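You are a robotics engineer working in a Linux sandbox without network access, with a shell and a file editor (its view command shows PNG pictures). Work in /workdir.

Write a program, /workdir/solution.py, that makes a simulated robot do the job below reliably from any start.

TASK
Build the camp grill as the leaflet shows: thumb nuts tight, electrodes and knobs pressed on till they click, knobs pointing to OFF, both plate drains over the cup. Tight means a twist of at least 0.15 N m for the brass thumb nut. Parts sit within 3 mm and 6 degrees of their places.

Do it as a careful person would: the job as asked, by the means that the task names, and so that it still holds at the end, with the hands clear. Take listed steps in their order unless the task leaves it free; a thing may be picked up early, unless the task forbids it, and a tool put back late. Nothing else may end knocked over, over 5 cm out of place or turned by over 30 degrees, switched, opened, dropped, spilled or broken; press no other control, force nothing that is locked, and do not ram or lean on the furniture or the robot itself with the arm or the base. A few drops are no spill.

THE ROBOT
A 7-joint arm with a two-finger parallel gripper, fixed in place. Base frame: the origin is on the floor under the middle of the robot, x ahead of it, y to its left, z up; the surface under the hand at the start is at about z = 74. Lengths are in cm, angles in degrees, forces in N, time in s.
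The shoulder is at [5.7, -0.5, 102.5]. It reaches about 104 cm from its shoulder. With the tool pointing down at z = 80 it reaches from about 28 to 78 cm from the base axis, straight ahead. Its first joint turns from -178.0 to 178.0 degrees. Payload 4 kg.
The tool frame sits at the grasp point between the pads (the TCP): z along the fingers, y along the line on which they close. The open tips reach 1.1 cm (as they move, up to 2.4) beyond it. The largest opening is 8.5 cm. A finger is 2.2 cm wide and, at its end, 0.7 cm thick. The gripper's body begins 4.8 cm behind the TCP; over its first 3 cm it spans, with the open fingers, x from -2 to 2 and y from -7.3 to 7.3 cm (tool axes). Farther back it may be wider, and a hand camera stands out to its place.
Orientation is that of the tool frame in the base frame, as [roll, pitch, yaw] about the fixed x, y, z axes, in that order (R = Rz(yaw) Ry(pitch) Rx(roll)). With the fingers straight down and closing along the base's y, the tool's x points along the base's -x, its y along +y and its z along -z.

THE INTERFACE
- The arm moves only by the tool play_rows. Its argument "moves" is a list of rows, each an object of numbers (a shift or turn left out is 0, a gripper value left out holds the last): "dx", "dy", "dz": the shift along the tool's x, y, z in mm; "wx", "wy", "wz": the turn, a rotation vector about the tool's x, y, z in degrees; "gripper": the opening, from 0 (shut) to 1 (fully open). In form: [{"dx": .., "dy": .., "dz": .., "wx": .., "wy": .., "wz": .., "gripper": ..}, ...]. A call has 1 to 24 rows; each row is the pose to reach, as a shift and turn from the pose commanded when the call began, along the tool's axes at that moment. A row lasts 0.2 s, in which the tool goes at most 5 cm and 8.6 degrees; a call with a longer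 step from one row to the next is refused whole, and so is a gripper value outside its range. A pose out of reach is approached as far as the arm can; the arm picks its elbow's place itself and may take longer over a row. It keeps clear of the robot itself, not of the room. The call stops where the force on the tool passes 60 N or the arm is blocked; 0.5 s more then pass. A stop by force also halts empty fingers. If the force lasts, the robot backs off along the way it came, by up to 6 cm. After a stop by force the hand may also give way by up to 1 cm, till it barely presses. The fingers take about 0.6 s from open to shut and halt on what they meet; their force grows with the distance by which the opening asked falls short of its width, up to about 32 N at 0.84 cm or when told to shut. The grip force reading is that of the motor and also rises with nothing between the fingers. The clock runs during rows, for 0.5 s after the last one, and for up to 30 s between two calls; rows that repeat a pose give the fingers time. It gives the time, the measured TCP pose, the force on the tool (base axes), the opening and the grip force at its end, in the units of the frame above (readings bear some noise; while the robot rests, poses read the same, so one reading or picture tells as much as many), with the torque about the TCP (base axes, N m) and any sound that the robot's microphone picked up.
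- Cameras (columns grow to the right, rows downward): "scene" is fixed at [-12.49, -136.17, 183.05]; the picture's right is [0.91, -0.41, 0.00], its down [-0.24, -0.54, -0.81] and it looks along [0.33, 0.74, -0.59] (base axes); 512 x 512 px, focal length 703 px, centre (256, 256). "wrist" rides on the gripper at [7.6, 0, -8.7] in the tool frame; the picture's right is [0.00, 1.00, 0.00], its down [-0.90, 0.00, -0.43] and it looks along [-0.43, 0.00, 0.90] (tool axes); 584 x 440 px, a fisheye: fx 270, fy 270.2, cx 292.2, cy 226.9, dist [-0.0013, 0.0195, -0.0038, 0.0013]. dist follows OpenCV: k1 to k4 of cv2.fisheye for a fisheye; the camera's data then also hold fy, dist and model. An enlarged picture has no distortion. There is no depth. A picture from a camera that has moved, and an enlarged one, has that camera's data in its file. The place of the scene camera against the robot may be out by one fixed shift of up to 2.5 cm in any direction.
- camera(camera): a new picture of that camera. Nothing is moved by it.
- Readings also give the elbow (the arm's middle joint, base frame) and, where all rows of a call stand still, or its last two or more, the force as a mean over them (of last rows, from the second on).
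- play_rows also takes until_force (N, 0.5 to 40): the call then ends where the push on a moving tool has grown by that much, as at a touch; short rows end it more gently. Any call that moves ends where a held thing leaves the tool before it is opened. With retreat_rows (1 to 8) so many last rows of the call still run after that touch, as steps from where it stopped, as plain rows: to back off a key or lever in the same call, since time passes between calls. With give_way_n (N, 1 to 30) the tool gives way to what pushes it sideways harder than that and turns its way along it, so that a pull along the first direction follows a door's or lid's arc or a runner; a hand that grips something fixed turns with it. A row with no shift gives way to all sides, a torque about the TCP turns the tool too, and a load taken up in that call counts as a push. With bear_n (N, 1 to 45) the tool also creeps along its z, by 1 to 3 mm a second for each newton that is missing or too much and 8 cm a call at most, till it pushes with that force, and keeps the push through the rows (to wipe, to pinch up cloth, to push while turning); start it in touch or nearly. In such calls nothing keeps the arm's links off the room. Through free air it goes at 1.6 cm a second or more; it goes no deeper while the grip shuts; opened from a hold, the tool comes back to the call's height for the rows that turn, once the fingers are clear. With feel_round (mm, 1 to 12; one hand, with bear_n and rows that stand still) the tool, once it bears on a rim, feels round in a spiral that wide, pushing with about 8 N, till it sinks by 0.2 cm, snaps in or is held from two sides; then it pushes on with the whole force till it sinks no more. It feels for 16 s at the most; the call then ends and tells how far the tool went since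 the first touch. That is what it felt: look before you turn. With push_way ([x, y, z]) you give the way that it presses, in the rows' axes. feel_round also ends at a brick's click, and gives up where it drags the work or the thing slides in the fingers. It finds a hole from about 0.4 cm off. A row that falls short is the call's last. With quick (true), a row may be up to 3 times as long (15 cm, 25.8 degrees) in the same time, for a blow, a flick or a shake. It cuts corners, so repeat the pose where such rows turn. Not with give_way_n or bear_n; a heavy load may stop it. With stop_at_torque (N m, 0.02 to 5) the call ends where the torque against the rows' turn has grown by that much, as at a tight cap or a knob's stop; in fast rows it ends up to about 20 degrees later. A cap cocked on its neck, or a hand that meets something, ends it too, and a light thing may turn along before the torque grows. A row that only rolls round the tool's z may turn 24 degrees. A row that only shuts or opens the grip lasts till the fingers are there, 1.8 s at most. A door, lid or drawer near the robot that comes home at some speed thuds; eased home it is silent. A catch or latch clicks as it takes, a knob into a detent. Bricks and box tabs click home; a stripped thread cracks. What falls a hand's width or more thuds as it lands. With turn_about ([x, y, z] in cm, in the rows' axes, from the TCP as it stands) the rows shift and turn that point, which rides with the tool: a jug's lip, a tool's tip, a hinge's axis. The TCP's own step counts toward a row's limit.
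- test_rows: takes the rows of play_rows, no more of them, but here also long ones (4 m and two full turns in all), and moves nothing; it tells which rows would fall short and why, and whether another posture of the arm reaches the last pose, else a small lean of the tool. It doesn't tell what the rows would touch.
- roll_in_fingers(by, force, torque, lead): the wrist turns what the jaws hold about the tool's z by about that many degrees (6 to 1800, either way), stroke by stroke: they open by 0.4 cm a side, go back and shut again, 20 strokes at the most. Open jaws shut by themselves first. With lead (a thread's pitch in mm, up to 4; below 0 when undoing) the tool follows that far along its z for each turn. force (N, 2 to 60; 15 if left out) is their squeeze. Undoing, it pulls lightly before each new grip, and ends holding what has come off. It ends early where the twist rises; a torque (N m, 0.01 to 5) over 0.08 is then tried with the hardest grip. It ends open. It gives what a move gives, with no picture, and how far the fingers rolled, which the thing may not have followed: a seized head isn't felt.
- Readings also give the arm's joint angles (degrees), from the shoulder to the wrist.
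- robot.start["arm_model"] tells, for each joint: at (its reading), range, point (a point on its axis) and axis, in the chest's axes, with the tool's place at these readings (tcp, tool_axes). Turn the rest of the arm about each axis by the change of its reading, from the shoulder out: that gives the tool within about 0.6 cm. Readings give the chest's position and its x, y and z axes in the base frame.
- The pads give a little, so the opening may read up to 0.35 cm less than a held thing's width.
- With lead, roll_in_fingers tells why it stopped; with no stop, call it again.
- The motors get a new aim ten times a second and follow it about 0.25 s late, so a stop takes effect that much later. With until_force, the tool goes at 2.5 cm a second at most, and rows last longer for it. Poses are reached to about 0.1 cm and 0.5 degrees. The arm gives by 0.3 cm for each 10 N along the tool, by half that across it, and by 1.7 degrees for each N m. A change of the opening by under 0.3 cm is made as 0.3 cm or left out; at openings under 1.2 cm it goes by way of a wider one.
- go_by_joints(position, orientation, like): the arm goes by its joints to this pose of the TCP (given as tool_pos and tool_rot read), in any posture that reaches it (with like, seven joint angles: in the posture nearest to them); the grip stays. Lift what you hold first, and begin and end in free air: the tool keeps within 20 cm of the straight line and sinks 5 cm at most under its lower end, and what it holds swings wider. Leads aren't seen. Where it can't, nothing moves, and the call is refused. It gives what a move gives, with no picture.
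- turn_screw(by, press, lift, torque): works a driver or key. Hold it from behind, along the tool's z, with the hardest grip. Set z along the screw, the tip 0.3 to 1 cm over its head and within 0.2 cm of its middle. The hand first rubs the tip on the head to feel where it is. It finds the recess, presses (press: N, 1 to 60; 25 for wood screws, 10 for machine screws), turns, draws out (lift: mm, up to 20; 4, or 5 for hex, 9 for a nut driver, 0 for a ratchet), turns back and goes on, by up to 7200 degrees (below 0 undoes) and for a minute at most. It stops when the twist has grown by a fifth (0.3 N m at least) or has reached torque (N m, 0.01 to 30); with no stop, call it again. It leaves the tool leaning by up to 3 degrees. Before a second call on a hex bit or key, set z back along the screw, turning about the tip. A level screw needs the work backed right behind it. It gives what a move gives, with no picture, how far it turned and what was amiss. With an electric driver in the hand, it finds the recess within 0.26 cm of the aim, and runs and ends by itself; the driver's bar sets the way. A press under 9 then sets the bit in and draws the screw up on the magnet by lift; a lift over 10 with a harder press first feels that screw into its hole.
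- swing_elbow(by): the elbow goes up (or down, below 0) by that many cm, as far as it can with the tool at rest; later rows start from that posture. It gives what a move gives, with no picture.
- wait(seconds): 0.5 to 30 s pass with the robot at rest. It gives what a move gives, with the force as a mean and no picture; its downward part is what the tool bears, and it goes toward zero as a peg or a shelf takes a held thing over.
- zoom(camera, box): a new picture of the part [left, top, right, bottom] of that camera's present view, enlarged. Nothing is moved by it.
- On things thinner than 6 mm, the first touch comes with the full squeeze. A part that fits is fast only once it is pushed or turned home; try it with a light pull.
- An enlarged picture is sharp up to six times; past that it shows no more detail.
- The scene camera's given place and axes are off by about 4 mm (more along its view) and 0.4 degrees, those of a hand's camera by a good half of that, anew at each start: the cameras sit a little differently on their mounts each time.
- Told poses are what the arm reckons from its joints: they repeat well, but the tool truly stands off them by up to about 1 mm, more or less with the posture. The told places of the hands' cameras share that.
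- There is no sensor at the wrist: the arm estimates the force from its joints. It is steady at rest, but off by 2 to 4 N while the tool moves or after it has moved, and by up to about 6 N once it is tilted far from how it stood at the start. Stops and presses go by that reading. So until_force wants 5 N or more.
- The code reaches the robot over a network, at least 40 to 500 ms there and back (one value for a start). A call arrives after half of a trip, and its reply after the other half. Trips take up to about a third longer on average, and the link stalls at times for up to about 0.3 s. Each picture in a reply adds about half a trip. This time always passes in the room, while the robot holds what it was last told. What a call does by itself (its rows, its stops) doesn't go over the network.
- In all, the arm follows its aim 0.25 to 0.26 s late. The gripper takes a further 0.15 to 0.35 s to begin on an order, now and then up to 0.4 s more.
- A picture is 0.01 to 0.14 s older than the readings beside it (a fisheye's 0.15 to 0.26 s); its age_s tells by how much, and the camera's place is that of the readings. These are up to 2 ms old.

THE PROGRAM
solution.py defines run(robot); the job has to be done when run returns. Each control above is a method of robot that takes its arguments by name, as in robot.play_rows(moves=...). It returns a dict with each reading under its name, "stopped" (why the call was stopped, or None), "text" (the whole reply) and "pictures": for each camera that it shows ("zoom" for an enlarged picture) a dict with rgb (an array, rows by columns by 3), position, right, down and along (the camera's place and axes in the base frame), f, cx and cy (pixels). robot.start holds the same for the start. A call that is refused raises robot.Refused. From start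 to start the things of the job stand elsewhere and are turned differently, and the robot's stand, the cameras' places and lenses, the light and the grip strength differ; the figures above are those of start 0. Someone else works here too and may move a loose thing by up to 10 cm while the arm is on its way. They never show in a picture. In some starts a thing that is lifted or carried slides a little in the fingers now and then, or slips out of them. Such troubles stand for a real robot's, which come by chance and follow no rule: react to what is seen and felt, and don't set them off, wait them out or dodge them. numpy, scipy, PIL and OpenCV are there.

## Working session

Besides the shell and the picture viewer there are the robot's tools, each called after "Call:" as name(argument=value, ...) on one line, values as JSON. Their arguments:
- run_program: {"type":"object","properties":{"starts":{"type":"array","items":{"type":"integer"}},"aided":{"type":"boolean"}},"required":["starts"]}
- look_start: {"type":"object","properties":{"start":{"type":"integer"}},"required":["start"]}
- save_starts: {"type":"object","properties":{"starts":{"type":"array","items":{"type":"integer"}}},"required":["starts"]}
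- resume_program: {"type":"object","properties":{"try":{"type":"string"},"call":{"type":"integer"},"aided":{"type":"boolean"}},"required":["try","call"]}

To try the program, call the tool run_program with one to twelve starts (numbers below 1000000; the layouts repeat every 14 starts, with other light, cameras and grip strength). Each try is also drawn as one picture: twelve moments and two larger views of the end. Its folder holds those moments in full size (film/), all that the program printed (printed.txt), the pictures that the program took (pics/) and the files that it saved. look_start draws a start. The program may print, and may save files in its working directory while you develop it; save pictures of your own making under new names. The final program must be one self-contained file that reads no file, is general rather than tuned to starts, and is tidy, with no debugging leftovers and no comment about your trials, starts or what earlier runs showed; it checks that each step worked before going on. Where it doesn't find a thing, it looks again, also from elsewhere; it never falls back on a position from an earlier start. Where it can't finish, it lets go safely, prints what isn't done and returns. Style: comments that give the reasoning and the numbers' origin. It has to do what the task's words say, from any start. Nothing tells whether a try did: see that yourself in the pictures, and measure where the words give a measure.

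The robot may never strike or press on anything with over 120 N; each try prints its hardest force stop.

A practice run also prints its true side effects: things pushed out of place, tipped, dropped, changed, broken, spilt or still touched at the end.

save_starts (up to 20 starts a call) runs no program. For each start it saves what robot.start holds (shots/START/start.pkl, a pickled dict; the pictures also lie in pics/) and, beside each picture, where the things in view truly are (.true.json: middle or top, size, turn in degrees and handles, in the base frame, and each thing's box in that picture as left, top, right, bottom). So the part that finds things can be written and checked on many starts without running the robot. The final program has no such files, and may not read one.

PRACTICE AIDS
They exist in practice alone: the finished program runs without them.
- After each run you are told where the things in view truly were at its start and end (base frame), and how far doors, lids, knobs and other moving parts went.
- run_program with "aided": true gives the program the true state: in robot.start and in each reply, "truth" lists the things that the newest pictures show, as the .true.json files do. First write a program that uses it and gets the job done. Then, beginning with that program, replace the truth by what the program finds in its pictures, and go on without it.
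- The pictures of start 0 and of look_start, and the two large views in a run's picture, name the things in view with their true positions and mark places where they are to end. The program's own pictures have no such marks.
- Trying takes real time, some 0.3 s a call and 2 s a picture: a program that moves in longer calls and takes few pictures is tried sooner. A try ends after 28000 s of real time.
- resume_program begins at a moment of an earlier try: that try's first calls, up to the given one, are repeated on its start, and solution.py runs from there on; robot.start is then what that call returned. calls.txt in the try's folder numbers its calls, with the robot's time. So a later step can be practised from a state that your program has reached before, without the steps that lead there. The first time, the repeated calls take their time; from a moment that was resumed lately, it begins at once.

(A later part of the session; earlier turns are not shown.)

```bash
cd /workdir && cat src/a_geometry.py src/b_shapes.py
```

```text
import collections
import functools
import itertools

import cv2
import numpy as np
from scipy.spatial import ConvexHull
from scipy.spatial.transform import Rotation

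EX, EY, EZ = np.eye(3)


# ---------------------------------------------------------------- poses (4 x 4 matrices, cm and degrees)

def unit(v):
    v = np.asarray(v, float)
    return v / np.linalg.norm(v, axis=-1, keepdims=True).clip(1e-12)


def rot(axis, degrees):
    return cv2.Rodrigues(unit(axis) * np.radians(degrees))[0]


def rotvec(R):
    return Rotation.from_matrix(R[:3, :3]).as_rotvec(degrees=True)


def pose(R=None, p=(0, 0, 0)):
    T = np.eye(4)
    if R is not None:
        T[:3, :3] = R
    T[:3, 3] = p
    return T


def flat_pose(x, y, z, yaw=0.0):
    return pose(rot(EZ, yaw), (x, y, z))


def inv(T):
    return pose(T[:3, :3].T, -T[:3, :3].T @ T[:3, 3])


def apply(T, points):
    return np.asarray(points, float) @ T[:3, :3].T + T[:3, 3]


def shifted(T, by):
    return pose(T[:3, :3], T[:3, 3] + by)


def turned(T, R, about):
    return pose(R @ T[:3, :3], about + R @ (T[:3, 3] - about))


def between(A, B, share):
    turn = Rotation.from_rotvec(share * rotvec(inv(A) @ B), degrees=True).as_matrix()
    return pose(A[:3, :3] @ turn, A[:3, 3] + share * (B - A)[:3, 3])


def near(A, B, cm, degrees):
    return np.linalg.norm((A - B)[:3, 3]) < cm and np.linalg.norm(rotvec(inv(A) @ B)) < degrees


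def heading(v):
    return float(np.degrees(np.arctan2(v[1], v[0])))


def towards(degrees):
    return np.array([np.cos(np.radians(degrees)), np.sin(np.radians(degrees)), 0.0])


def wrap(degrees, period=360.0):
    return (degrees + period / 2) % period - period / 2


def angle(a, b):
    return float(np.degrees(np.arccos(np.clip(unit(a) @ unit(b), -1, 1))))


def align(a, b):
    """The smallest rotation that takes direction a to direction b."""
    axis = np.cross(a, b)
    return rot(axis, angle(a, b)) if np.linalg.norm(axis) > 1e-9 else np.eye(3)


def upright(T):
    return pose(align(T[:3, 2], EZ) @ T[:3, :3], T[:3, 3])


def hand_down(camera_heading):
    """Tool axes with the fingers straight down and the camera on the side of this heading."""
    x = towards(camera_heading)
    return np.c_[x, np.cross(-EZ, x), -EZ]


# ---------------------------------------------------------------- shapes: unions of convex solids, with their edges

class Solid:
    """A convex body lofted through rings of points; each edge keeps the normals of its two faces."""

    def __init__(self, rings, drawn=True):
        rings = np.asarray(rings, float)
        self.corners = rings.reshape(-1, 3)
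        self.middle = self.corners.mean(0)
        self.radius = np.linalg.norm(self.corners - self.middle, axis=1).max()
        self.planes = np.unique(ConvexHull(self.corners).equations.round(4), axis=0)
        following = np.roll(rings, -1, axis=1)
        sides = unit(np.cross(following[1:] - rings[:-1], rings[1:] - following[:-1]))
        outward = rings[:-1] + following[:-1] - 2 * rings[:-1].mean(1, keepdims=True)
        sides *= np.sign((sides * outward).sum())
        cap = np.broadcast_to(unit(np.cross(rings[0] - rings[0].mean(0), following[0] - rings[0]).sum(0)), rings[:1].shape)
        cap = cap * np.sign(cap[0, 0] @ (rings[-1].mean(0) - rings[0].mean(0)))
        faces = np.concatenate([-cap, sides, cap])
        around = np.stack([rings, following, faces[:-1], faces[1:]], 2).reshape(-1, 4, 3)
        along = np.stack([rings[:-1], rings[1:], sides, np.roll(sides, 1, axis=1)], 2).reshape(-1, 4, 3)
        self.edges = np.concatenate([around, along]) if drawn else np.zeros((0, 4, 3))


def prism(outline, low, high, axes=(0, 1, 2), drawn=True):
    """An outline in two of the axes, drawn out along the third."""
    rings = np.zeros((2, len(outline), 3))
    rings[:, :, axes[:2]] = outline
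    rings[:, :, axes[2]] = [[low], [high]]
    return Solid(rings, drawn)


def block(x0, x1, y0, y1, z0, z1, drawn=True):
    return prism([(x0, y0), (x1, y0), (x1, y1), (x0, y1)], z0, z1, drawn=drawn)


def circle(x, y, z, r, count=24):
    a = np.arange(count) * 2 * np.pi / count
    return np.c_[x + r * np.cos(a), y + r * np.sin(a), np.full(count, z)]


def lathe(profile, x=0.0, y=0.0, along_y=False, count=24, drawn=True):
    """A convex profile of (radius, height) pairs turned about a z axis, or about the y axis."""
    rings = np.array([circle(x, y, z, r, count) for r, z in profile])
    return Solid(rings[:, :, [0, 2, 1]] if along_y else rings, drawn)


def mark(points, normal):
    """A closed line on a face, such as a hole's rim or a painted sign."""
    points = np.asarray(points, float)
    normal = np.broadcast_to(unit(normal), points.shape)
    return np.stack([points, np.roll(points, -1, axis=0), normal, normal], 1)


class Shape:
    SHARP = np.cos(np.radians(28))  # flatter creases only show where they are the outline

    def __init__(self, solids, marks=(), spacing=0.3):
        self.solids, self.spacing = solids, spacing
        self.corners = np.concatenate([s.corners for s in solids])
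        self.middle = (self.corners.min(0) + self.corners.max(0)) / 2
        self.radius = np.linalg.norm(self.corners - self.middle, axis=1).max()
        edges = np.concatenate([s.edges for s in solids] + list(marks))
        sharp = (edges[:, 2] * edges[:, 3]).sum(1) < self.SHARP
        sharp[len(edges) - sum(len(m) for m in marks):] = True
        length = np.linalg.norm(edges[:, 1] - edges[:, 0], axis=1)
        counts = np.maximum(1, np.round(length / spacing)).astype(int)
        index = np.repeat(np.arange(len(edges)), counts)
        part = np.concatenate([(np.arange(n) + 0.5) / n for n in counts])[:, None]
        edges = edges[index]
        self.points = edges[:, 0] * (1 - part) + edges[:, 1] * part
        self.tangents = unit(edges[:, 1] - edges[:, 0])
        self.normals = edges[:, 2:]
        self.sharp = sharp[index]
        self.weights = np.minimum(1.0, (length / counts / spacing)[index])

    def facing(self, eye):
        """Indices of the edge points that show as a line from this eye point, were nothing in front of them."""
        front = np.einsum('nij,nj->ni', self.normals, unit(eye - self.points)) > 0
        return np.flatnonzero((front[:, 0] != front[:, 1]) | (self.sharp & front[:, 0]))

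    def hides(self, points, eye, grow=-0.015):
        """Which points have a solid between them and the eye (each ray is clipped by the solid's planes)."""
        hidden = np.zeros(len(points), bool)
        rays = eye - points
        lengths = (rays * rays).sum(1)
        for solid in self.solids:
            to_middle = solid.middle - points
            nearest = ((to_middle * rays).sum(1) / lengths).clip(0, 1)
            miss = ((to_middle - nearest[:, None] * rays) ** 2).sum(1)
            test = np.flatnonzero((miss < (solid.radius + grow + 0.05) ** 2) & ~hidden)
            if len(test):
                height = points[test] @ solid.planes[:, :3].T + solid.planes[:, 3] - grow
                rate = rays[test] @ solid.planes[:, :3].T
                rate[np.abs(rate) < 1e-9] = 1e-9
                cross = -height / rate
                enter = np.where(rate < 0, cross, 0).max(1)
                leave = np.where(rate > 0, cross, 1).min(1)
                hidden[test] = enter < leave
        return hidden

    def gap(self, points):
        """A lower bound of each point's distance from the shape; below 0 inside."""
        return np.min([(points @ s.planes[:, :3].T + s.planes[:, 3]).max(1) for s in self.solids], axis=0)


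# ---------------------------------------------------------------- pictures

class Picture:
    """A picture with its camera model. `told` is the camera's pose as reported, `mount` the error of that pose."""

    def __init__(self, data, mount=None):
        self.rgb = data.get('rgb')
        u, _, vt = np.linalg.svd(np.array([data['right'], data['down'], data['along']], float).T)
        self.told = pose(u @ vt, data['position'])
        self.mount = np.eye(4) if mount is None else mount
        self.focal = np.array([data['f'], data.get('fy', data['f'])], float)
        self.centre = np.array([data['cx'], data['cy']], float) - 0.5
        self.dist = np.array(data['dist'], float) if data.get('model') == 'fisheye' else None
        self.blockers = []
        self._slopes = None

    @property
    def pose(self):
        return self.told @ self.mount

    @property
    def eye(self):
        return self.pose[:3, 3]

    def _bent(self, t):
        return t * (1 + np.polyval(self.dist[::-1], t * t) * t * t)

    def pixel(self, points):
        q = apply(inv(self.pose), points)
        if self.dist is None:
            return self.centre + self.focal * q[..., :2] / q[..., 2:].clip(1e-3)
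        r = np.linalg.norm(q[..., :2], axis=-1, keepdims=True) + 1e-9
        return self.centre + self.focal * q[..., :2] / r * self._bent(np.arctan2(r, q[..., 2:]).clip(0, 1.6))

    def ray(self, pixels):
        xy = (np.asarray(pixels, float) - self.centre) / self.focal
        r = np.linalg.norm(xy, axis=-1, keepdims=True) + 1e-9
        t = np.arctan(r) if self.dist is None else r
        for _ in range(0 if self.dist is None else 6):
            t = t * r / self._bent(t)
        return np.concatenate([np.sin(t) * xy / r, np.cos(t)], -1) @ self.pose[:3, :3].T

    def on_level(self, pixels, z):
        d = self.ray(pixels)
        return self.eye + d * (z - self.eye[2]) / d[..., 2:]

    def inside(self, pixels, margin=0):
        size = np.array(self.rgb.shape[1::-1])
        return ((pixels >= margin) & (pixels <= size - 1 - margin)).all(-1)

    def blocked(self, points):
        """Which points are behind the things known to stand in this picture: the hand, a held part, the box."""
        hidden = np.zeros(len(points), bool)
        for shape, T, grow in self.blockers:
            hidden |= shape.hides(apply(inv(T), points), apply(inv(T), self.eye), grow)
        return hidden

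    @property
    def slopes(self):
        """Colour gradients. The square root lifts edges on the dark parts; the unit is the picture's own grain."""
        if self._slopes is None:
            image = cv2.GaussianBlur(np.sqrt(self.rgb.astype(np.float32) + 6), (0, 0), 0.9)
            gx, gy = (cv2.Sobel(image, cv2.CV_32F, *order, scale=1 / 8) for order in ((1, 0), (0, 1)))
            grain = np.median(np.sqrt((gx * gx + gy * gy).sum(2))[::4, ::4]) + 0.02
            self._slopes = gx / grain, gy / grain
        return self._slopes


def sample(image, pixels):
    """Bilinear lookup at an array (rows, columns, 2) of pixel places."""
    pixels = pixels.astype(np.float32)
    return cv2.remap(image, pixels[..., 0], pixels[..., 1], cv2.INTER_LINEAR, borderMode=cv2.BORDER_REPLICATE)


# ---------------------------------------------------------------- fitting a shape's edges to pictures

class Edges:
    """The visible edge points of a posed shape in one picture, and the picture's edges found across them."""
    PEAKS = 5

    def __init__(self, shape, T, picture, reach, most=700, keep=None):
        eye = apply(inv(T), picture.eye)
        index = shape.facing(eye)
        if keep is not None:
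            index = index[keep(shape.points[index])]
        index = index[picture.inside(picture.pixel(apply(T, shape.points[index])), 4)]
        index = index[~shape.hides(shape.points[index], eye)]
        index = index[~picture.blocked(apply(T, shape.points[index]))]
        if len(index) > most:
            index = index[np.linspace(0, len(index) - 1, most).astype(int)]
        points = apply(T, shape.points[index])
        pixels = picture.pixel(points)
        # derivative[n, k]: how pixel n moves when its point moves along base axis k
        derivative = (picture.pixel(points[:, None] + 0.01 * np.eye(3)) - pixels[:, None]) / 0.01
        scale = np.linalg.norm(derivative, axis=(1, 2)) / np.sqrt(2)
        along = np.einsum('nk,nkc->nc', shape.tangents[index] @ T[:3, :3].T, derivative)
        self.weights = shape.weights[index] * np.minimum(1, 1.5 * np.linalg.norm(along, axis=1) / scale)
        along = unit(along)
        self.across = along[:, ::-1] * [1, -1]
        self.index, self.points, self.pixels, self.picture = index, points, pixels, picture
        self.pull = np.einsum('nkc,nc->nk', derivative, self.across)
        self.scale = float(np.median(scale)) if len(index) else 1.0
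        self.reach = int(np.clip(reach * self.scale, 5, 70))
        self.offsets = self.strengths = np.zeros((0, self.PEAKS))
        self.profile = np.zeros((len(index), 2 * self.reach + 1), np.float32)
        if len(index):
            self._find_peaks(along)

    def _find_peaks(self, along):
        steps = np.arange(-self.reach, self.reach + 1)
        line = self.pixels[:, None] + steps[:, None] * self.across[:, None]
        gx, gy = (sum(sample(g, line + k * along[:, None]) for k in (-2, 0, 2)) / 3 for g in self.picture.slopes)
        ax, ay = self.across[:, 0, None, None], self.across[:, 1, None, None]
        response = np.linalg.norm(gx * ax + gy * ay, axis=2)
        askew = np.linalg.norm(gx * ay - gy * ax, axis=2)
        value = np.maximum(0, response - 1.5 * askew) ** 2 * self.picture.inside(line)
        value = value / (value + 3.0 ** 2)  # an edge three times the grain counts half
        left, mid, right = response[:, :-2], response[:, 1:-1], response[:, 2:]
        peaks = np.where((mid > left) & (mid >= right), value[:, 1:-1], 0)
        self.profile[:, 1:-1] = peaks
        best = np.argsort(-peaks * (1 - 0.5 * np.abs(steps[1:-1]) / self.reach), axis=1)[:, :self.PEAKS]
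        fine = 0.5 * (left - right) / np.minimum(left - 2 * mid + right, -1e-6)
        self.offsets = steps[1:-1][best] + np.take_along_axis(fine, best, 1).clip(-0.5, 0.5)
        self.strengths = np.take_along_axis(peaks, best, 1)

    def motion(self, pivot):
        """Pixels across each edge for a shift (cm) and a turn (degrees) of the shape about the pivot."""
        return np.c_[self.pull, np.radians(np.cross(self.points - pivot, self.pull))]

    def support(self, width=1.5):
        """For each point, how well an edge of the picture lies on it (0 to 1)."""
        return (self.strengths * np.exp(-0.5 * (self.offsets / width) ** 2)).max(1, initial=0)


def best_guess(found, jacobians, spread, width, rng):
    """Random search, narrowed round by round, for the step that puts most model edges on picture edges."""
    tables = []
    for e in found:
        blur = max(1.0, width * e.scale)
        kernel = np.exp(-0.5 * (np.arange(-int(2 * blur), int(2 * blur) + 1) / blur) ** 2)
        padded = np.pad(e.profile, ((0, 0), (len(kernel) // 2,) * 2))
        table = np.max([k * padded[:, i:i + e.profile.shape[1]] for i, k in enumerate(kernel)], axis=0)
        table[:, [0, -1]] = 0
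        tables.append(table * e.weights[:, None])
    total = sum(e.weights.sum() for e in found)
    elite = np.zeros((1, len(spread)))
    for size in (1.0, 0.35, 0.15, 0.07):
        tries = np.r_[elite, elite[rng.integers(len(elite), size=1200)] + rng.normal(size=(1200, len(spread))) * spread * size]
        score = -0.004 * total * ((tries / spread) ** 2).sum(1)
        for e, J, table in zip(found, jacobians, tables):
            column = np.rint(tries @ J.T + e.reach).astype(int).clip(0, 2 * e.reach)
            score += table[np.arange(len(J)), column].sum(1)
        elite = tries[np.argsort(-score)[:25]]
    return elite[0]


def settle(found, jacobians, spread, step, so_far, widths=(3.0, 2.0, 1.5, 1.2, 1.2)):
    """Least squares with soft matches between model and picture edges; returns the step."""
    J = np.concatenate(jacobians)
    offsets, strengths, weights = (np.concatenate([getattr(e, k) for e in found]) for k in ('offsets', 'strengths', 'weights'))
    for width in widths:
        match = strengths * np.exp(-0.5 * ((offsets - (J @ step)[:, None]) / width) ** 2)
        # Neighbouring points share their errors, so each counts as a tenth of a measurement good to 1 px.
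        match *= (0.1 * weights / (match.sum(1) + 0.1))[:, None]
        information = J.T @ (J * match.sum(1)[:, None]) + np.diag(spread ** -2.0)
        step = np.linalg.solve(information, J.T @ (match * offsets).sum(1) - so_far / spread ** 2)
    return step


def moved(T, twist, pivot):
    return shifted(turned(T, Rotation.from_rotvec(twist[3:], degrees=True).as_matrix(), pivot), twist[:3])


def support(found):
    total = sum(e.weights.sum() for e in found)
    return float(sum(e.support() @ e.weights for e in found) / (total + 10))


def fit(shape, T, pictures, freedom, pivot=None, keep=None):
    """Moves a shape onto the pictures. Each row of freedom is a twist that it may be off by (one sigma).

    Returns the pose and the share of its visible edges that the pictures show.
    """
    freedom = np.asarray(freedom, float)
    pivot = apply(T, shape.middle) if pivot is None else pivot
    spread, so_far = np.ones(len(freedom)), np.zeros(len(freedom))
    slack = np.linalg.norm(freedom[:, :3], axis=1).max() + np.radians(np.linalg.norm(freedom[:, 3:], axis=1).max()) * shape.radius / 2
    rng = np.random.default_rng(0)
    for size in (1.0, 0.4, 0, 0):
        found = [Edges(shape, T, p, max(0.15, 2.2 * slack * size), 350 if size else 900, keep) for p in pictures]
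        found = [e for e in found if len(e.index)]
        if not found:
            return T, 0.0
        jacobians = [e.motion(pivot) @ freedom.T for e in found]
        step = best_guess(found, jacobians, spread * size, 0.1 * slack * size, rng) if size else 0 * spread
        step = settle(found, jacobians, spread, step, so_far)
        so_far = so_far + step
        T = moved(T, step @ freedom, pivot)
        pivot = pivot + (step @ freedom)[:3]
    return T, support([Edges(shape, T, p, 0, 900, keep) for p in pictures])


def on_table(shift, turn):
    """The freedom of a thing that rests on a level surface."""
    return np.diag([shift, shift, 0, 0, 0, turn])[[0, 1, 5]]


# ---------------------------------------------------------------- the kit, as measured in enlarged pictures
# The box's frame has its origin on the table under the box's middle, x to the right and y to the back.

BURNER_X, BURNER_Z, STUD_Y, STUD_TOP = 7.7, 4.0, 7.72, 5.4
SOCKET_X, SOCKET_Y, SOCKET_TOP = 3.0, 0.11, 3.63
STEM_X, STEM_Y, STEM_TOP, DECK_TOP = 9.2, -9.5, 7.18, 5.32
SADDLE_TOP, FENCE_TOP, RIM_TOP, RECESS_Y, RECESS_FLOOR = 4.4, 5.0, 7.5, -8.73, 3.4
SIDE_SLOT_X, SIDE_SLOT_Y, BACK_SLOT_Y, CLIP_FLOOR, CLIP_TOP = 16.06, 2.71, 12.26, 4.0, 6.0
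TAB_HOLE_Y, BLOCK_HOLE_X, BLOCK_TOP, RACK_FLOOR, RACK_PITCH = 5.9, 2.2, 1.8, 0.6, 3.5
PORTS = [pose(rot(EY, side)) @ flat_pose(0, 0.7 * i - 4.95, 0.9) for i in range(12) for side in (-32, 32)]


def box_shape():
    solids = [block(-15.5, 15.5, -6.3, 11.7, 1.63, 2.13), block(-0.3, 0.3, -6.02, 11.42, 2.13, RIM_TOP),
              block(-15.5, 15.5, -6.3, -6.02, 2.13, RIM_TOP), block(-15.5, 15.5, 11.42, 11.7, 2.13, RIM_TOP),
              block(-2.9, 2.9, -10.75, -6.72, 1.63, RECESS_FLOOR), block(-2.9, 2.9, -12.3, -10.75, 1.63, 4.58),
              block(-2.9, 2.9, -6.72, -6.3, 1.63, 4.58)]
    marks = []
    for s in (-1, 1):
        x = s * BURNER_X
        solids += [block(s * 15.22, s * 15.5, -6.3, 11.7, 2.13, RIM_TOP), block(s * 2.9, s * 15.5, -12.3, -6.3, 1.63, DECK_TOP),
                   lathe([(0.8, 2.13), (0.8, 3.85)], x, STUD_Y), lathe([(0.25, 3.85), (0.25, STUD_TOP)], x, STUD_Y, count=16),
                   lathe([(0.8, 2.13), (0.8, SOCKET_TOP)], s * SOCKET_X, SOCKET_Y)]
        solids.append(prism([(0.4 * towards(a))[:2] + (s * STEM_X, STEM_Y) for a in range(-45, 226, 27)], DECK_TOP, STEM_TOP))
        marks.append(mark(circle(s * SOCKET_X, SOCKET_Y, SOCKET_TOP, 0.39, 16), EZ))
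        for inner, outer, end in ((-3.51, -4.85, -5.13), (3.73, 5.07, 5.35)):  # the saddles and their fences
            solids.append(block(x - 1, x + 1, inner, outer, 2.13, 3.12))
            for u in (-1, 1):
                solids += [block(x + u, x + u * 2.81, inner, outer, 2.13, SADDLE_TOP),
                           block(x + u * 2.52, x + u * 2.81, inner, end, SADDLE_TOP, FENCE_TOP),
                           block(x + u * 1.41, x + u * 2.52, outer, end, SADDLE_TOP, FENCE_TOP)]
        for a, b, end in ((-3.19, -1.42, -3.49), (8.61, 6.83, 8.91)):  # each clip has two cheeks and an end
            solids += [block(s * 15.5, s * 15.82, a, b, 3, CLIP_TOP), block(s * 16.3, s * 16.57, a, b, 3, CLIP_TOP),
                       block(s * 15.5, s * 16.57, a, end, 3, CLIP_TOP)]
        solids += [block(s * 7.21, s * 9, 11.7, 12.02, 3, CLIP_TOP), block(s * 7.21, s * 9, 12.5, 12.77, 3, CLIP_TOP),
                   block(s * 9, s * 9.3, 11.7, 12.77, 3, CLIP_TOP)]
    return Shape(solids, marks, 0.25)


def burner_shape():
    tab = [(-1.1, 3.5), (1.1, 3.5), (1.1, 6.6), (0.6, 7.1), (-0.6, 7.1), (-1.1, 6.6)]
    solids = [lathe([(0.9, -7.15), (0.9, 3.3), (0.39, 4.1)], along_y=True), prism(tab, -0.2, 0.2)]
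    marks = [mark(circle(0, TAB_HOLE_Y, s * 0.2, 0.365, 16), s * EZ) for s in (-1, 1)]
    marks += [mark(circle(0, 0, -6.25, 0.91)[:, [0, 2, 1]], circle(0, 0, 0, 1)[:, [0, 2, 1]])]  # the edge of the brass ring
    marks += [mark(apply(T, circle(0, 0, 0, 0.1, 6)), T[:3, 2]) for T in PORTS]
    return Shape(solids, marks, 0.15)


def plate_shape(drain_side):
    s = drain_side
    solids = [block(-7.55, 7.55, -8.27, 9.5, 0.8, 1.1), block(-7.55, 7.55, 9.15, 9.5, 1.1, 2.7),
              block(-7.55, -7.2, -8.27, 9.5, 1.1, 2.7), block(7.2, 7.55, -8.27, 9.5, 1.1, 2.7),
              block(-s * 7.55, s * 4.73, -8.27, -7.92, 1.1, 2.7), block(s * 4.92, s * 7.06, -9.46, -8.27, 0.8, 1.1)]
    solids += [block(a * 7.25, a * 5.75, y, y - np.sign(y) * 1.5, 0, 0.8, drawn=False) for a in (-1, 1) for y in (-7.97, 9.2)]
    solids += [block(x - 0.27, x + 0.27, -5.9, 8.2, 1.1, 1.45) for x in 1.6 * (np.arange(8) - 3.5) if s < 0]
    return Shape(solids, (), 0.25)


def nut_shape():
    a = np.arange(36) * np.pi / 18
    rings = [np.c_[np.outer(1.08 + 0.14 * np.cos(6 * a) - less, [1, 1]) * np.c_[np.cos(a), np.sin(a)], np.full(36, z)]
             for less, z in ((0, 0.8), (0, 1.95))]
    return Shape([lathe([(0.75, 0), (0.75, 0.8)]), Solid(rings)], [mark(circle(0, 0, 1 + s, 0.335, 16), s * EZ) for s in (-1, 1)], 0.08)


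def knob_shape():
    bar = [(-0.57, -1.63), (0.57, -1.63), (0.57, 1.08), (0, 1.75), (-0.57, 1.08)]
    return Shape([lathe([(1.91, 0), (1.91, 0.9), (1.5, 1.69)], count=32), prism(bar, 1.69, 2.75)],
                 [mark([(-0.3, 0.45, 2.75), (0.3, 0.45, 2.75), (0, 1.4, 2.75)], EZ), mark(circle(0, 0, 0, 0.38, 16), -EZ)], 0.1)


def tent_shape():
    skirt, roof = [(2.41, 0), (2.41, 1.08), (2.21, 0.95), (2.21, 0)], [(2.41, 1.08), (0, 2.15), (0, 1.93), (2.21, 0.95)]
    return Shape([prism(np.multiply(outline, (s, 1)), -4.85, 4.85, (0, 2, 1)) for outline in (skirt, roof) for s in (-1, 1)], (), 0.15)


def cup_shape():
    walls = [block(s * 2.52, s * 2.8, -1.9, 1.9, 0.3, 3.6) for s in (-1, 1)] + \
            [block(-2.52, 2.52, s * 1.62, s * 1.9, 0.3, 3.6) for s in (-1, 1)]
    return Shape([block(-2.8, 2.8, -1.9, 1.9, 0, 0.3)] + walls, (), 0.15)


def guard_sheet(half, y=0.0, z=0.0):
    outline = np.array([(-half, 0), (half, 0), (half, 6.8), (half - 1.2, 8), (1.2 - half, 8), (-half, 6.8)])
    return prism(outline + (0, z), y - 0.15, y + 0.15, (0, 2, 1))


def guard_shape(half):
    """Seen edge on, only the short edges across the sheet tell where it ends, so they are given more weight."""
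    sheet = guard_sheet(half)
    across = sheet.edges[np.abs(sheet.edges[:, 0, 1] - sheet.edges[:, 1, 1]) > 0.2]
    return Shape([sheet], [across] * 5, 0.2)


def rack_solids():
    spans = ((-4.82, -3.7), (-3.3, -0.2), (0.2, 3.3), (3.7, 4.82))
    return [block(-5.5, 5.5, -4.82, 4.82, 0, RACK_FLOOR)] + [block(s * 3.2, s * 4.8, a, b, RACK_FLOOR, 2.05) for s in (-1, 1) for a, b in spans]


SHAPES = {
    'box': box_shape(),
    'burner': burner_shape(),
    'nut': nut_shape(),
    'electrode': Shape([lathe([(0.24, -1.3), (0.32, -1.05), (0.32, 0)], count=16), lathe([(0.65, 0), (0.65, 1.7), (0.4, 2.0)]),
                        lathe([(0.08, 2.0), (0.08, 2.8)], count=6)], (), 0.08),
    'tent': tent_shape(),
    'knob': knob_shape(),
    'cup': cup_shape(),
    'flat plate': plate_shape(1),
    'ribbed plate': plate_shape(-1),
    'back guard': guard_shape(8.9),
    'side guard': guard_shape(5.8),
    'rack': Shape(rack_solids(), (), 0.15),
    'full rack': Shape(rack_solids() + [guard_sheet(half, i * RACK_PITCH, RACK_FLOOR) for i, half in ((-1, 8.9), (0, 5.8), (1, 5.8))], (), 0.25),
    'block': Shape([block(-4.2, 4.2, -2, 2, 0, BLOCK_TOP)],
                   [mark(circle(s * BLOCK_HOLE_X, 0, BLOCK_TOP, 0.42, 16), EZ) for s in (-1, 1)], 0.15),
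    'cradle': Shape([block(-5, 5, -6, 6, 0, 0.55)] + [block(a, b, y - 0.4, y + 0.4, 0.55, 1.38) for y in (-3, 3)
                                                      for a, b in ((-4.4, -3.47), (-1.55, 1.55), (3.47, 4.4))], (), 0.2),
    'leaflet': Shape([prism([(0, 0), (15.25, 26.4), (15.5, 26.25), (0.25, -0.15)], -20.9, 20.9, (1, 2, 0))], (), 1.0),
}


# ---------------------------------------------------------------- the hand (tool frame), from its pictures

FULL_OPENING, PAD_HALF_WIDTH, PAD_LENGTH = 8.53, 1.1, 3.76


def tip(opening):
    """How far the pads reach beyond the TCP: they swing on links 5.7 cm long, and reach 1.1 cm when open."""
    return np.sqrt(5.715 ** 2 - (3.7 - (FULL_OPENING - opening) / 2) ** 2) - 3.256


def pads_shape(opening):
    """Each pad is a layer of rubber on a light metal plate."""
    end, half = tip(opening), opening / 2 + 0.01
    outline = [(-1.1, end - PAD_LENGTH), (1.1, end - PAD_LENGTH), (1.1, end - 0.35), (0.75, end), (-0.75, end), (-1.1, end - 0.35)]
    return Shape([prism(outline, s * (half + a), s * (half + b), (0, 2, 1)) for s in (-1, 1) for a, b in ((0, 0.156), (0.156, 0.665))], (), 0.08)


@functools.lru_cache(64)
def hand_shape(opening):
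    """The palm and the fingers: all of the hand that its camera sees."""
    end, half = tip(opening), opening / 2
    solids = [block(-1.6, 1.6, -3.8, 3.8, -9, -4.8)]
    for s in (-1, 1):
        knuckle = [(half + 0.4, end - 3.6), (half + 1.9, end - 3.6), (half + 3.2, end - 5.2), (6.2 + 0.16 * half, -7), (6.2, -9.5), (0.5, -7)]
        solids += [block(-1.1, 1.1, s * half, s * (half + 0.7), end - PAD_LENGTH, end),
                   block(-0.75, 0.75, s * (half + 0.7), s * (half + 1.4), end - PAD_LENGTH, end - 0.6),
                   prism(np.array(knuckle) * [s, 1], -1.5, 1.5, (1, 2, 0))]
    return Shape(solids, (), 1.0)


# Behind the fingers: the palm, the gripper's body, the wrist, a plug's housing, and two cameras.
WRIST = Shape([block(-2, 2, -3.8, 3.8, -9, -4.8), lathe([(3.8, -14), (3.8, -8.7)], count=12), lathe([(4.7, -36), (4.7, -14)], count=12),
               block(-5.3, -3.3, -1.6, 1.6, -12, -8.7), block(3.3, 7.7, -4.3, 4.3, -17, -14.5),
               prism([(3.3, -12), (9.8, -12), (9.8, -8), (8.6, -8), (3.3, -9.2)], -2.2, 2.2, (0, 2, 1))], (), 1.0)
```

```bash
cd /workdir && cat src/c_arm.py src/e_world.py
```

```text
# ---------------------------------------------------------------- the arm

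class Trouble(Exception):
    """A step did not work out; the caller may look again and retry."""


class Kinematics:
    """The arm as two links in an upright plane with the elbow up, used to plan only poses that it can take."""

    def __init__(self, start):
        model = start['arm_model']
        chest = pose(np.array(start['chest axes']).T, start['chest position'])
        points, axes = apply(chest, model['point']), unit(np.array(model['axis']) @ chest[:3, :3].T)
        self.limits = np.array(model['range'])
        self.column = points[0] * [1, 1, 0]
        self.shoulder = self.column + points[1, 2] * EZ
        self.upper, self.fore = abs((points[3] - points[1]) @ axes[2]), abs((points[5] - points[3]) @ axes[4])
        self.hand = abs((apply(chest, model['tcp']) - points[5]) @ axes[6])

    def polar(self, T):
        """A tool pose as bearing, radius and height about the first joint, lean (2) and the camera's heading.

        Straight lines in these numbers go round the robot and never cross the last joint's end stop.
        """
        bearing = heading(T[:3, 3] - self.column)
        R = rot(EZ, -bearing) @ T[:3, :3]
        lean = align(-EZ, R[:, 2])
        radius = np.linalg.norm((T[:3, 3] - self.column)[:2])
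        return np.array([bearing, radius, T[2, 3], *rotvec(lean)[:2], heading(lean.T @ R[:, 0])])

    def from_polar(self, v):
        lean = Rotation.from_rotvec([v[3], v[4], 0], degrees=True).as_matrix()
        return pose(rot(EZ, v[0]) @ lean @ hand_down(v[5]), self.column + v[1] * towards(v[0]) + v[2] * EZ)

    def joints(self, T):
        """The joint angles for a tool pose, or None where the wrist is out of the links' reach."""
        wrist = T[:3, 3] - self.hand * T[:3, 2] - self.shoulder
        span = np.linalg.norm(wrist)
        if not abs(self.upper - self.fore) < span < self.upper + self.fore:
            return None
        elbow = np.degrees(np.arccos((span ** 2 - self.upper ** 2 - self.fore ** 2) / (2 * self.upper * self.fore)))
        shoulder = angle(wrist, EZ) - np.degrees(np.arccos((span ** 2 + self.upper ** 2 - self.fore ** 2) / (2 * self.upper * span)))
        R = (rot(EZ, heading(wrist)) @ rot(EY, shoulder + elbow)).T @ T[:3, :3]
        return np.array([heading(wrist), shoulder, 0, elbow, -heading(R[:, 2]), angle(R[:, 2], EZ), heading(R[2])])

    def ease(self, T):
        """How many degrees the tightest joint has left; the elbow should also stay bent by 15 degrees, and ahead of the shoulder."""
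        joints = self.joints(T)
        if joints is None:
            return -99.0
        turn = self.polar(T)[5]
        joints[6] = turn + wrap(joints[6] - turn)
        # The arm may hold its elbow out sideways, which takes up some of the last joint's range.
        return min(np.min([joints - self.limits[:, 0], self.limits[:, 1] - joints] - 8 * np.eye(7)[6]),
                   joints[1], joints[3] - 15, 100 - abs(joints[4]), 176 - abs(turn))


class Arm:
    """Moves and pictures in terms of the pads' true pose, which is the told one times a fixed offset."""

    def __init__(self, robot):
        self.robot = robot
        self.model = Kinematics(robot.start)
        self.offset, self.mount = np.eye(4), np.eye(4)
        self.holding = 0.0  # the width of what is held
        self.clicked = False
        self.read(robot.start)
        self.lens = Picture(robot.start['pictures']['wrist'])
        self.camera = inv(self.told) @ self.lens.told

    def read(self, reply, aim=None):
        self.reply = reply
        self.told = pose(Rotation.from_euler('xyz', reply['tool_rot'], degrees=True).as_matrix(), reply['tool_pos'])
        self.width = reply['grip_width']
        self.clicked |= any(line.startswith('heard') and ('snap' in line or 'click' in line) for line in reply['text'].splitlines())
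        # Rows count from the pose last commanded, which differs from the one read while something pushes on the hand.
        self.aim = self.pose if aim is None else aim

    @property
    def pose(self):
        return self.told @ self.offset

    def play(self, poses, opening=None, **options):
        moves = []
        for T in poses:
            step = self.offset @ inv(self.aim) @ T @ inv(self.offset)
            moves.append(dict(zip(('dx', 'dy', 'dz', 'wx', 'wy', 'wz'), np.r_[10 * step[:3, 3], rotvec(step)].round(4).tolist())))
            if opening is not None:
                moves[-1]['gripper'] = float(np.clip(opening / FULL_OPENING, 0, 1))
        reply = self.robot.play_rows(moves=moves, **options)
        self.read(reply, None if reply['stopped'] or 'out of reach' in reply['text'] or 'bear_n' in options else poses[-1])
        if self.holding and ('left the tool' in reply['text'] or self.width < 0.4 * self.holding):
            self.holding = 0.0
            raise Trouble('it slipped out of the fingers')
        return reply

    def follow(self, path, speed=1.0, opening=None, strict=True):
        """Goes through free air along finely spaced poses, gathering and losing speed over three rows."""
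        # A row may be 5 cm and 8.6 degrees long; a tenth is kept in hand for the arm's own errors.
        rows = np.cumsum([0] + [max(np.linalg.norm((b - a)[:3, 3]) / 4.5, np.linalg.norm(rotvec(inv(a) @ b)) / 7.6) / speed + 1e-6
                                for a, b in zip(path, path[1:])])
        for part in np.array_split(np.arange(len(path) - 1), int(rows[-1] // 17) + 1):
            start, end = rows[part[0]], rows[part[-1] + 1]
            count = next(n for n in range(1, 99) if sum(min(1, (i + 1) / 3, (n - i) / 3) for i in range(n)) >= end - start)
            steps = np.cumsum([min(1, (i + 1) / 3, (count - i) / 3) for i in range(count)])
            places = np.interp(start + steps / steps[-1] * (end - start), rows, np.arange(len(path)))
            poses = [between(path[int(x)], path[min(int(x) + 1, len(path) - 1)], x % 1) for x in places]
            reply = self.play(poses + poses[-1:] * int(end == rows[-1]), opening)
            if reply['stopped'] or (strict and 'out of reach' in reply['text']):
                raise Trouble(f"the arm was stopped on its way: {reply['stopped'] or 'out of reach'}")
        # The joints stick and slip by some 0.4 mm about the command, anew in each move, so only a share of a small error lasts.
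        self.aim = between(self.aim, self.pose, 0.4 if near(self.aim, self.pose, 0.25, 1) else 1)

    def go(self, T, speed=1.0, strict=True):
        self.follow([between(self.aim, T, t) for t in np.linspace(0, 1, 25)], speed, strict=strict)

    def push(self, T, force, pace):
        """Goes straight on, by `pace` cm a row, till the push has grown by `force`."""
        start = self.aim
        count = int(np.clip(max(np.linalg.norm((T - start)[:3, 3]) / pace, np.linalg.norm(rotvec(inv(start) @ T)) / 6) + 1, 1, 23))
        stopped = self.play([between(start, T, (i + 1) / count) for i in range(count)], until_force=force)['stopped']
        if stopped:  # the command then lies on the line, as far along as the tool got
            way = (T - start)[:3, 3]
            self.aim = between(start, T, (self.pose - start)[:3, 3] @ way / (way @ way + 1e-4))
        return stopped

    def touch(self, T, force=6.0, pace=0.45):
        """Goes straight on till something is in the way; returns by how many cm it fell short.

        The force reading wanders by 4 N, so a stop counts only if a second push gets no further.
        """
        way, short = unit((T - self.pose)[:3, 3]), np.inf
        while True:
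            stopped = self.push(T, force, pace)
            before, short = short, float((T - self.pose)[:3, 3] @ way)
            if not stopped or short < 0.12 or before - short < 0.12:
                return short
            pace = min(pace, 0.2)

    def grip(self, opening):
        self.holding = 0.0
        self.play([self.aim], opening)

    def raise_elbow(self):
        """The arm lets its elbow drift sideways as the hand rolls; upright, it has the reach that was planned for."""
        if abs(self.reply['joint angles'][2]) > 25:
            self.read(self.robot.swing_elbow(by=30))

    def reset(self, T):
        """Goes to a pose by the joints, which brings the elbow back into the upright plane."""
        told = T @ inv(self.offset)
        self.read(self.robot.go_by_joints(position=told[:3, 3].tolist(), like=self.model.joints(told).tolist(),
                                          orientation=Rotation.from_matrix(told[:3, :3]).as_euler('xyz', degrees=True).tolist()))

    def look(self, points=None):
        """A wrist picture, enlarged round these points if there are any."""
        if points is None:
            data = self.robot.camera(camera='wrist')['pictures']['wrist']
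        else:
            self.lens.told, self.lens.mount = self.told @ self.camera, self.mount
            pixels, size = self.lens.pixel(points), np.array(self.lens.rgb.shape[1::-1])
            low, high = (np.clip(x, 0.12 * size, 0.88 * size) for x in (pixels.min(0), pixels.max(0)))
            half = np.maximum((high - low) / 2 + 6, size / 12)  # more than six times shows no more detail
            box = np.r_[np.maximum((low + high) / 2 - half, 0), np.minimum((low + high) / 2 + half, size)]
            data = self.robot.zoom(camera='wrist', box=box.tolist())['pictures']['zoom']
        picture = Picture(data, self.mount)
        picture.blockers = [(hand_shape(round(self.width, 1)), self.pose, 0.08)]
        return picture


# ---------------------------------------------------------------- what stands where, and what the hand may touch

def cloud(shape, spacing):
    """Points all over a shape, from the lines between the corners of each solid."""
    points = []
    for solid in shape.solids:
        corners = solid.corners[::1 + len(solid.corners) // 40]
        shares = np.linspace(0, 1, int(2 * solid.radius / spacing) + 2)[:, None, None, None]
        points.append((corners[:, None] * shares + corners[None] * (1 - shares)).reshape(-1, 3))
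    points = np.concatenate(points)
    cells, first = np.unique(np.floor(points / spacing), axis=0, return_index=True)
    return np.r_[points[first], shape.corners]


@functools.lru_cache(64)
def finger_cloud(opening):
    return cloud(Shape(hand_shape(opening).solids[1:], (), 5.0), 0.45)


@functools.lru_cache(16)
def thing_cloud(kind):
    return cloud(SHAPES[kind], 1.5)


WRIST_CLOUD = cloud(WRIST, 1.5)


class Relief:
    """The height of everything on the table, as maps in which the things are grown sideways by a few margins."""
    CELL, LOW, SIZE = 0.2, np.array([-60.0, -120.0]), (950, 1200)
    MARGINS = (0.8, 0.4, 0.0)

    def __init__(self, things, level):
        self.level = level
        heights = np.full(self.SIZE, level, np.float32)
        for thing in things:
            for solid in thing.shape.solids:
                cells = (apply(thing.pose, solid.corners)[:, :2] - self.LOW) / self.CELL
                (i0, j0), (i1, j1) = np.clip([cells.min(0), cells.max(0) + 2], 0, self.SIZE).astype(int)
                normals = solid.planes[:, :3] @ thing.pose[:3, :3].T
                room = (normals @ thing.pose[:3, 3] - solid.planes[:, 3] + 0.03
                        - (self.LOW + self.CELL * np.mgrid[i0:i1, j0:j1].transpose(1, 2, 0)) @ normals[:, :2].T)
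                slope = np.where(np.abs(normals[:, 2]) < 1e-4, 1e-4, normals[:, 2])
                top, bottom = (room / slope)[..., slope > 0].min(-1), (room / slope)[..., slope < 0].max(-1)
                heights[i0:i1, j0:j1] = np.maximum(heights[i0:i1, j0:j1], np.where(top > bottom, top, level))
        self.maps = {margin: cv2.dilate(heights, cv2.getStructuringElement(cv2.MORPH_ELLIPSE, (2 * round(margin / self.CELL) + 1,) * 2))
                     for margin in (*self.MARGINS, 1.6)}

    def above(self, points, margin):
        """How far the lowest of these points is above what lies under it."""
        i, j = np.clip(np.rint((points[:, :2] - self.LOW) / self.CELL), 0, np.subtract(self.SIZE, 1)).astype(int).T
        return float((points[:, 2] - self.maps[margin][i, j]).min())

    def room(self, T, opening):
        """The margin that the fingers have round them at this pose, or None where the hand would touch."""
        wrist = apply(T, WRIST_CLOUD)
        # The low wooden stands, up to 2 cm high, may be missing from the maps.
        if wrist[:, 2].min() > self.level + 2 and self.above(wrist, 0.8) > 0.2:
            fingers = apply(T, finger_cloud(round(opening, 1)))
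            return next((margin for margin in self.MARGINS if self.above(fingers, margin) > -0.02), None)


# What is on the table besides the box, the large things first: they are found most surely, and hide the others.
KIT = {'leaflet': 1, 'flat plate': 1, 'ribbed plate': 1, 'back guard': 1, 'side guard': 2, 'tent': 2, 'knob': 2, 'burner': 2, 'cup': 1,
       'block': 1, 'nut': 2, 'electrode': 2}
GUARDS = ('back guard', 'side guard')
# Under these scores, about a third of what the thing itself gets, a find is taken for clutter.
LIKELY = collections.defaultdict(lambda: 0.18, {'full rack': 0.06, 'side guard': 0.25, 'back guard': 0.25, 'knob': 0.1, 'cup': 0.08, 'nut': 0.12,
                                                'electrode': 0.06})


class World:
    def __init__(self, box, wood, overview):
        self.box, self.level, self.wood = box, box.pose[2, 3], wood
        self.things = [box]
        self.misses = []  # places where a part was thought to be and was not
        self.lost = {}  # for each kind, where one of it was last known to be
        self.table = overview.table()
        overview.keep_to(self.table)
        self.bare, self.plain = overview.bare_places()

    def all(self, kind):
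        return [thing for thing in self.things if thing.kind == kind]

    def loose(self, kinds):
        return [thing for thing in self.things if thing.kind in kinds and not thing.placed]

    def lacks(self, kind):
        return KIT[kind] - len(self.all(kind))

    def doubt(self, thing):
        return sum(np.linalg.norm(thing.middle - miss) < 1.5 for miss in self.misses)

    def lose(self, thing):
        self.things.remove(thing)
        self.lost[thing.kind] = thing.middle

    def racked(self):
        return [guard for guard in self.loose(GUARDS) for rack in self.all('rack')
                if angle(guard.pose[:3, 2], EZ) < 10 and np.linalg.norm((guard.pose - rack.pose)[:3, 3]) < 5]

    def shift(self, base, T):
        """Moves the box with what is fitted to it, or the rack with its guards."""
        riders = self.racked() if base.kind == 'rack' else [thing for thing in self.things if thing.placed and base is self.box]
        for thing in riders + [base]:
            thing.pose = T @ inv(base.pose) @ thing.pose

    def on_table(self, points, margin):
        """Which points lie over the table, were it larger by a margin."""
        sides = self.table[[1, 3]] - self.table[0]
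        return (np.abs((points[..., :2] - self.table.mean(0)) @ unit(sides).T) < np.linalg.norm(sides, axis=1) / 2 + margin).all(-1)

    def relief(self, *without):
        return Relief([thing for thing in self.things if thing not in without], self.level)

    def take_stock(self, overview):
        """Adds to the list those of the missing things that an overview shows."""
        overview.keep_to(self.table)
        for thing in self.things:
            if thing.kind not in ('rack', 'cradle'):
                overview.remove(thing)
        for kind in filter(self.lacks, KIT):
            look = 'plate' if 'plate' in kind else 'full rack' if kind == 'back guard' and self.lacks('side guard') == 2 else kind
            found = recognise(overview, look, (2 if look == 'plate' else self.lacks(kind)) + bool(self.misses))
            for score, thing in sorted(((score * 0.6 ** self.doubt(thing), thing) for score, thing in found), key=lambda x: -x[0]):
                log('found', thing.kind, thing.pose[:2, 3], heading(thing.pose[:3, 0]), score)
                if score > LIKELY[look] and self.lacks(kind if look == 'full rack' else thing.kind):
                    overview.remove(thing)
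                    if look == 'full rack':
                        self.things = [t for t in self.things if t.kind != 'rack'] + [Thing(part, thing.pose @ T) for part, T in IN_RACK]
                    else:
                        self.things.append(thing)


def lowered(path, relief, points, load):
    """The same way, no higher than need be, lest a slip end in a long fall. 4 cm still clears any loose part that is not on the maps."""
    heights = np.array([T[2, 3] for T in path])
    spare = [0] + [min(relief.above(apply(T, points), 1.6) - 1.7, apply(T, load)[:, 2].min() - relief.level - 4) for T in path[1:-1]] + [0]
    steps = np.arange(len(path))
    needed = (heights - spare - 0.8 * np.abs(steps[:, None] - steps)).max(1)  # with ramps up to what is high
    return [shifted(T, by * EZ) for T, by in zip(path, np.minimum(needed - heights, 0))]


def route(model, relief, start, goal, opening, load):
    """Finely spaced poses from start to goal: up, round the robot and down, as low and as direct as is clear.

    load holds the points of a carried thing in the tool frame.
    """
    a, b = model.polar(start), model.polar(goal)
    points = np.r_[WRIST_CLOUD, finger_cloud(round(opening, 1))[::6], load]
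    # Near its ends the way may be as tight as the ends themselves are.
    ends = [(T, min(1.5, relief.above(apply(T, points), 1.6)) - 0.1) for T in (start, goal)]
    far = max(a[1], b[1])
    radii = [far] + [r for r in (far - 3, 64, 52, 42) if 40 < r < far]
    for rise, radius in sorted(itertools.product((0, 1.5, 3, 6, 10, 15, 22), radii), key=lambda x: x[0] + (far - x[1]) / 2):
        tops = [np.r_[v[0], min(v[1], radius), max(a[2], b[2]) + rise, v[3:]] for v in (a, b)]
        for top in tops:
            top[3:5] *= 1 if radius > min(60, far - 1) else 0.4
        stops = [a, *tops, b]
        path = [start] + [model.from_polar(u + (v - u) * t) for u, v in zip(stops, stops[1:])
                          for t in np.linspace(0, 1, int(np.abs((v - u) / [2, 1.5, 1.5, 3, 3, 6]).max()) + 2)[1:]]
        path = lowered(path, relief, points, load) if len(load) else path
        least = min(0, model.ease(start), model.ease(goal)) - 1
        if all(model.ease(T) > least and relief.above(apply(T, points), 1.6) >
               min([1.5] + [gap for end, gap in ends if np.linalg.norm((T - end)[:2, 3]) < 1]) for T in path):
            return path
    raise Trouble('there is no clear way')
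```

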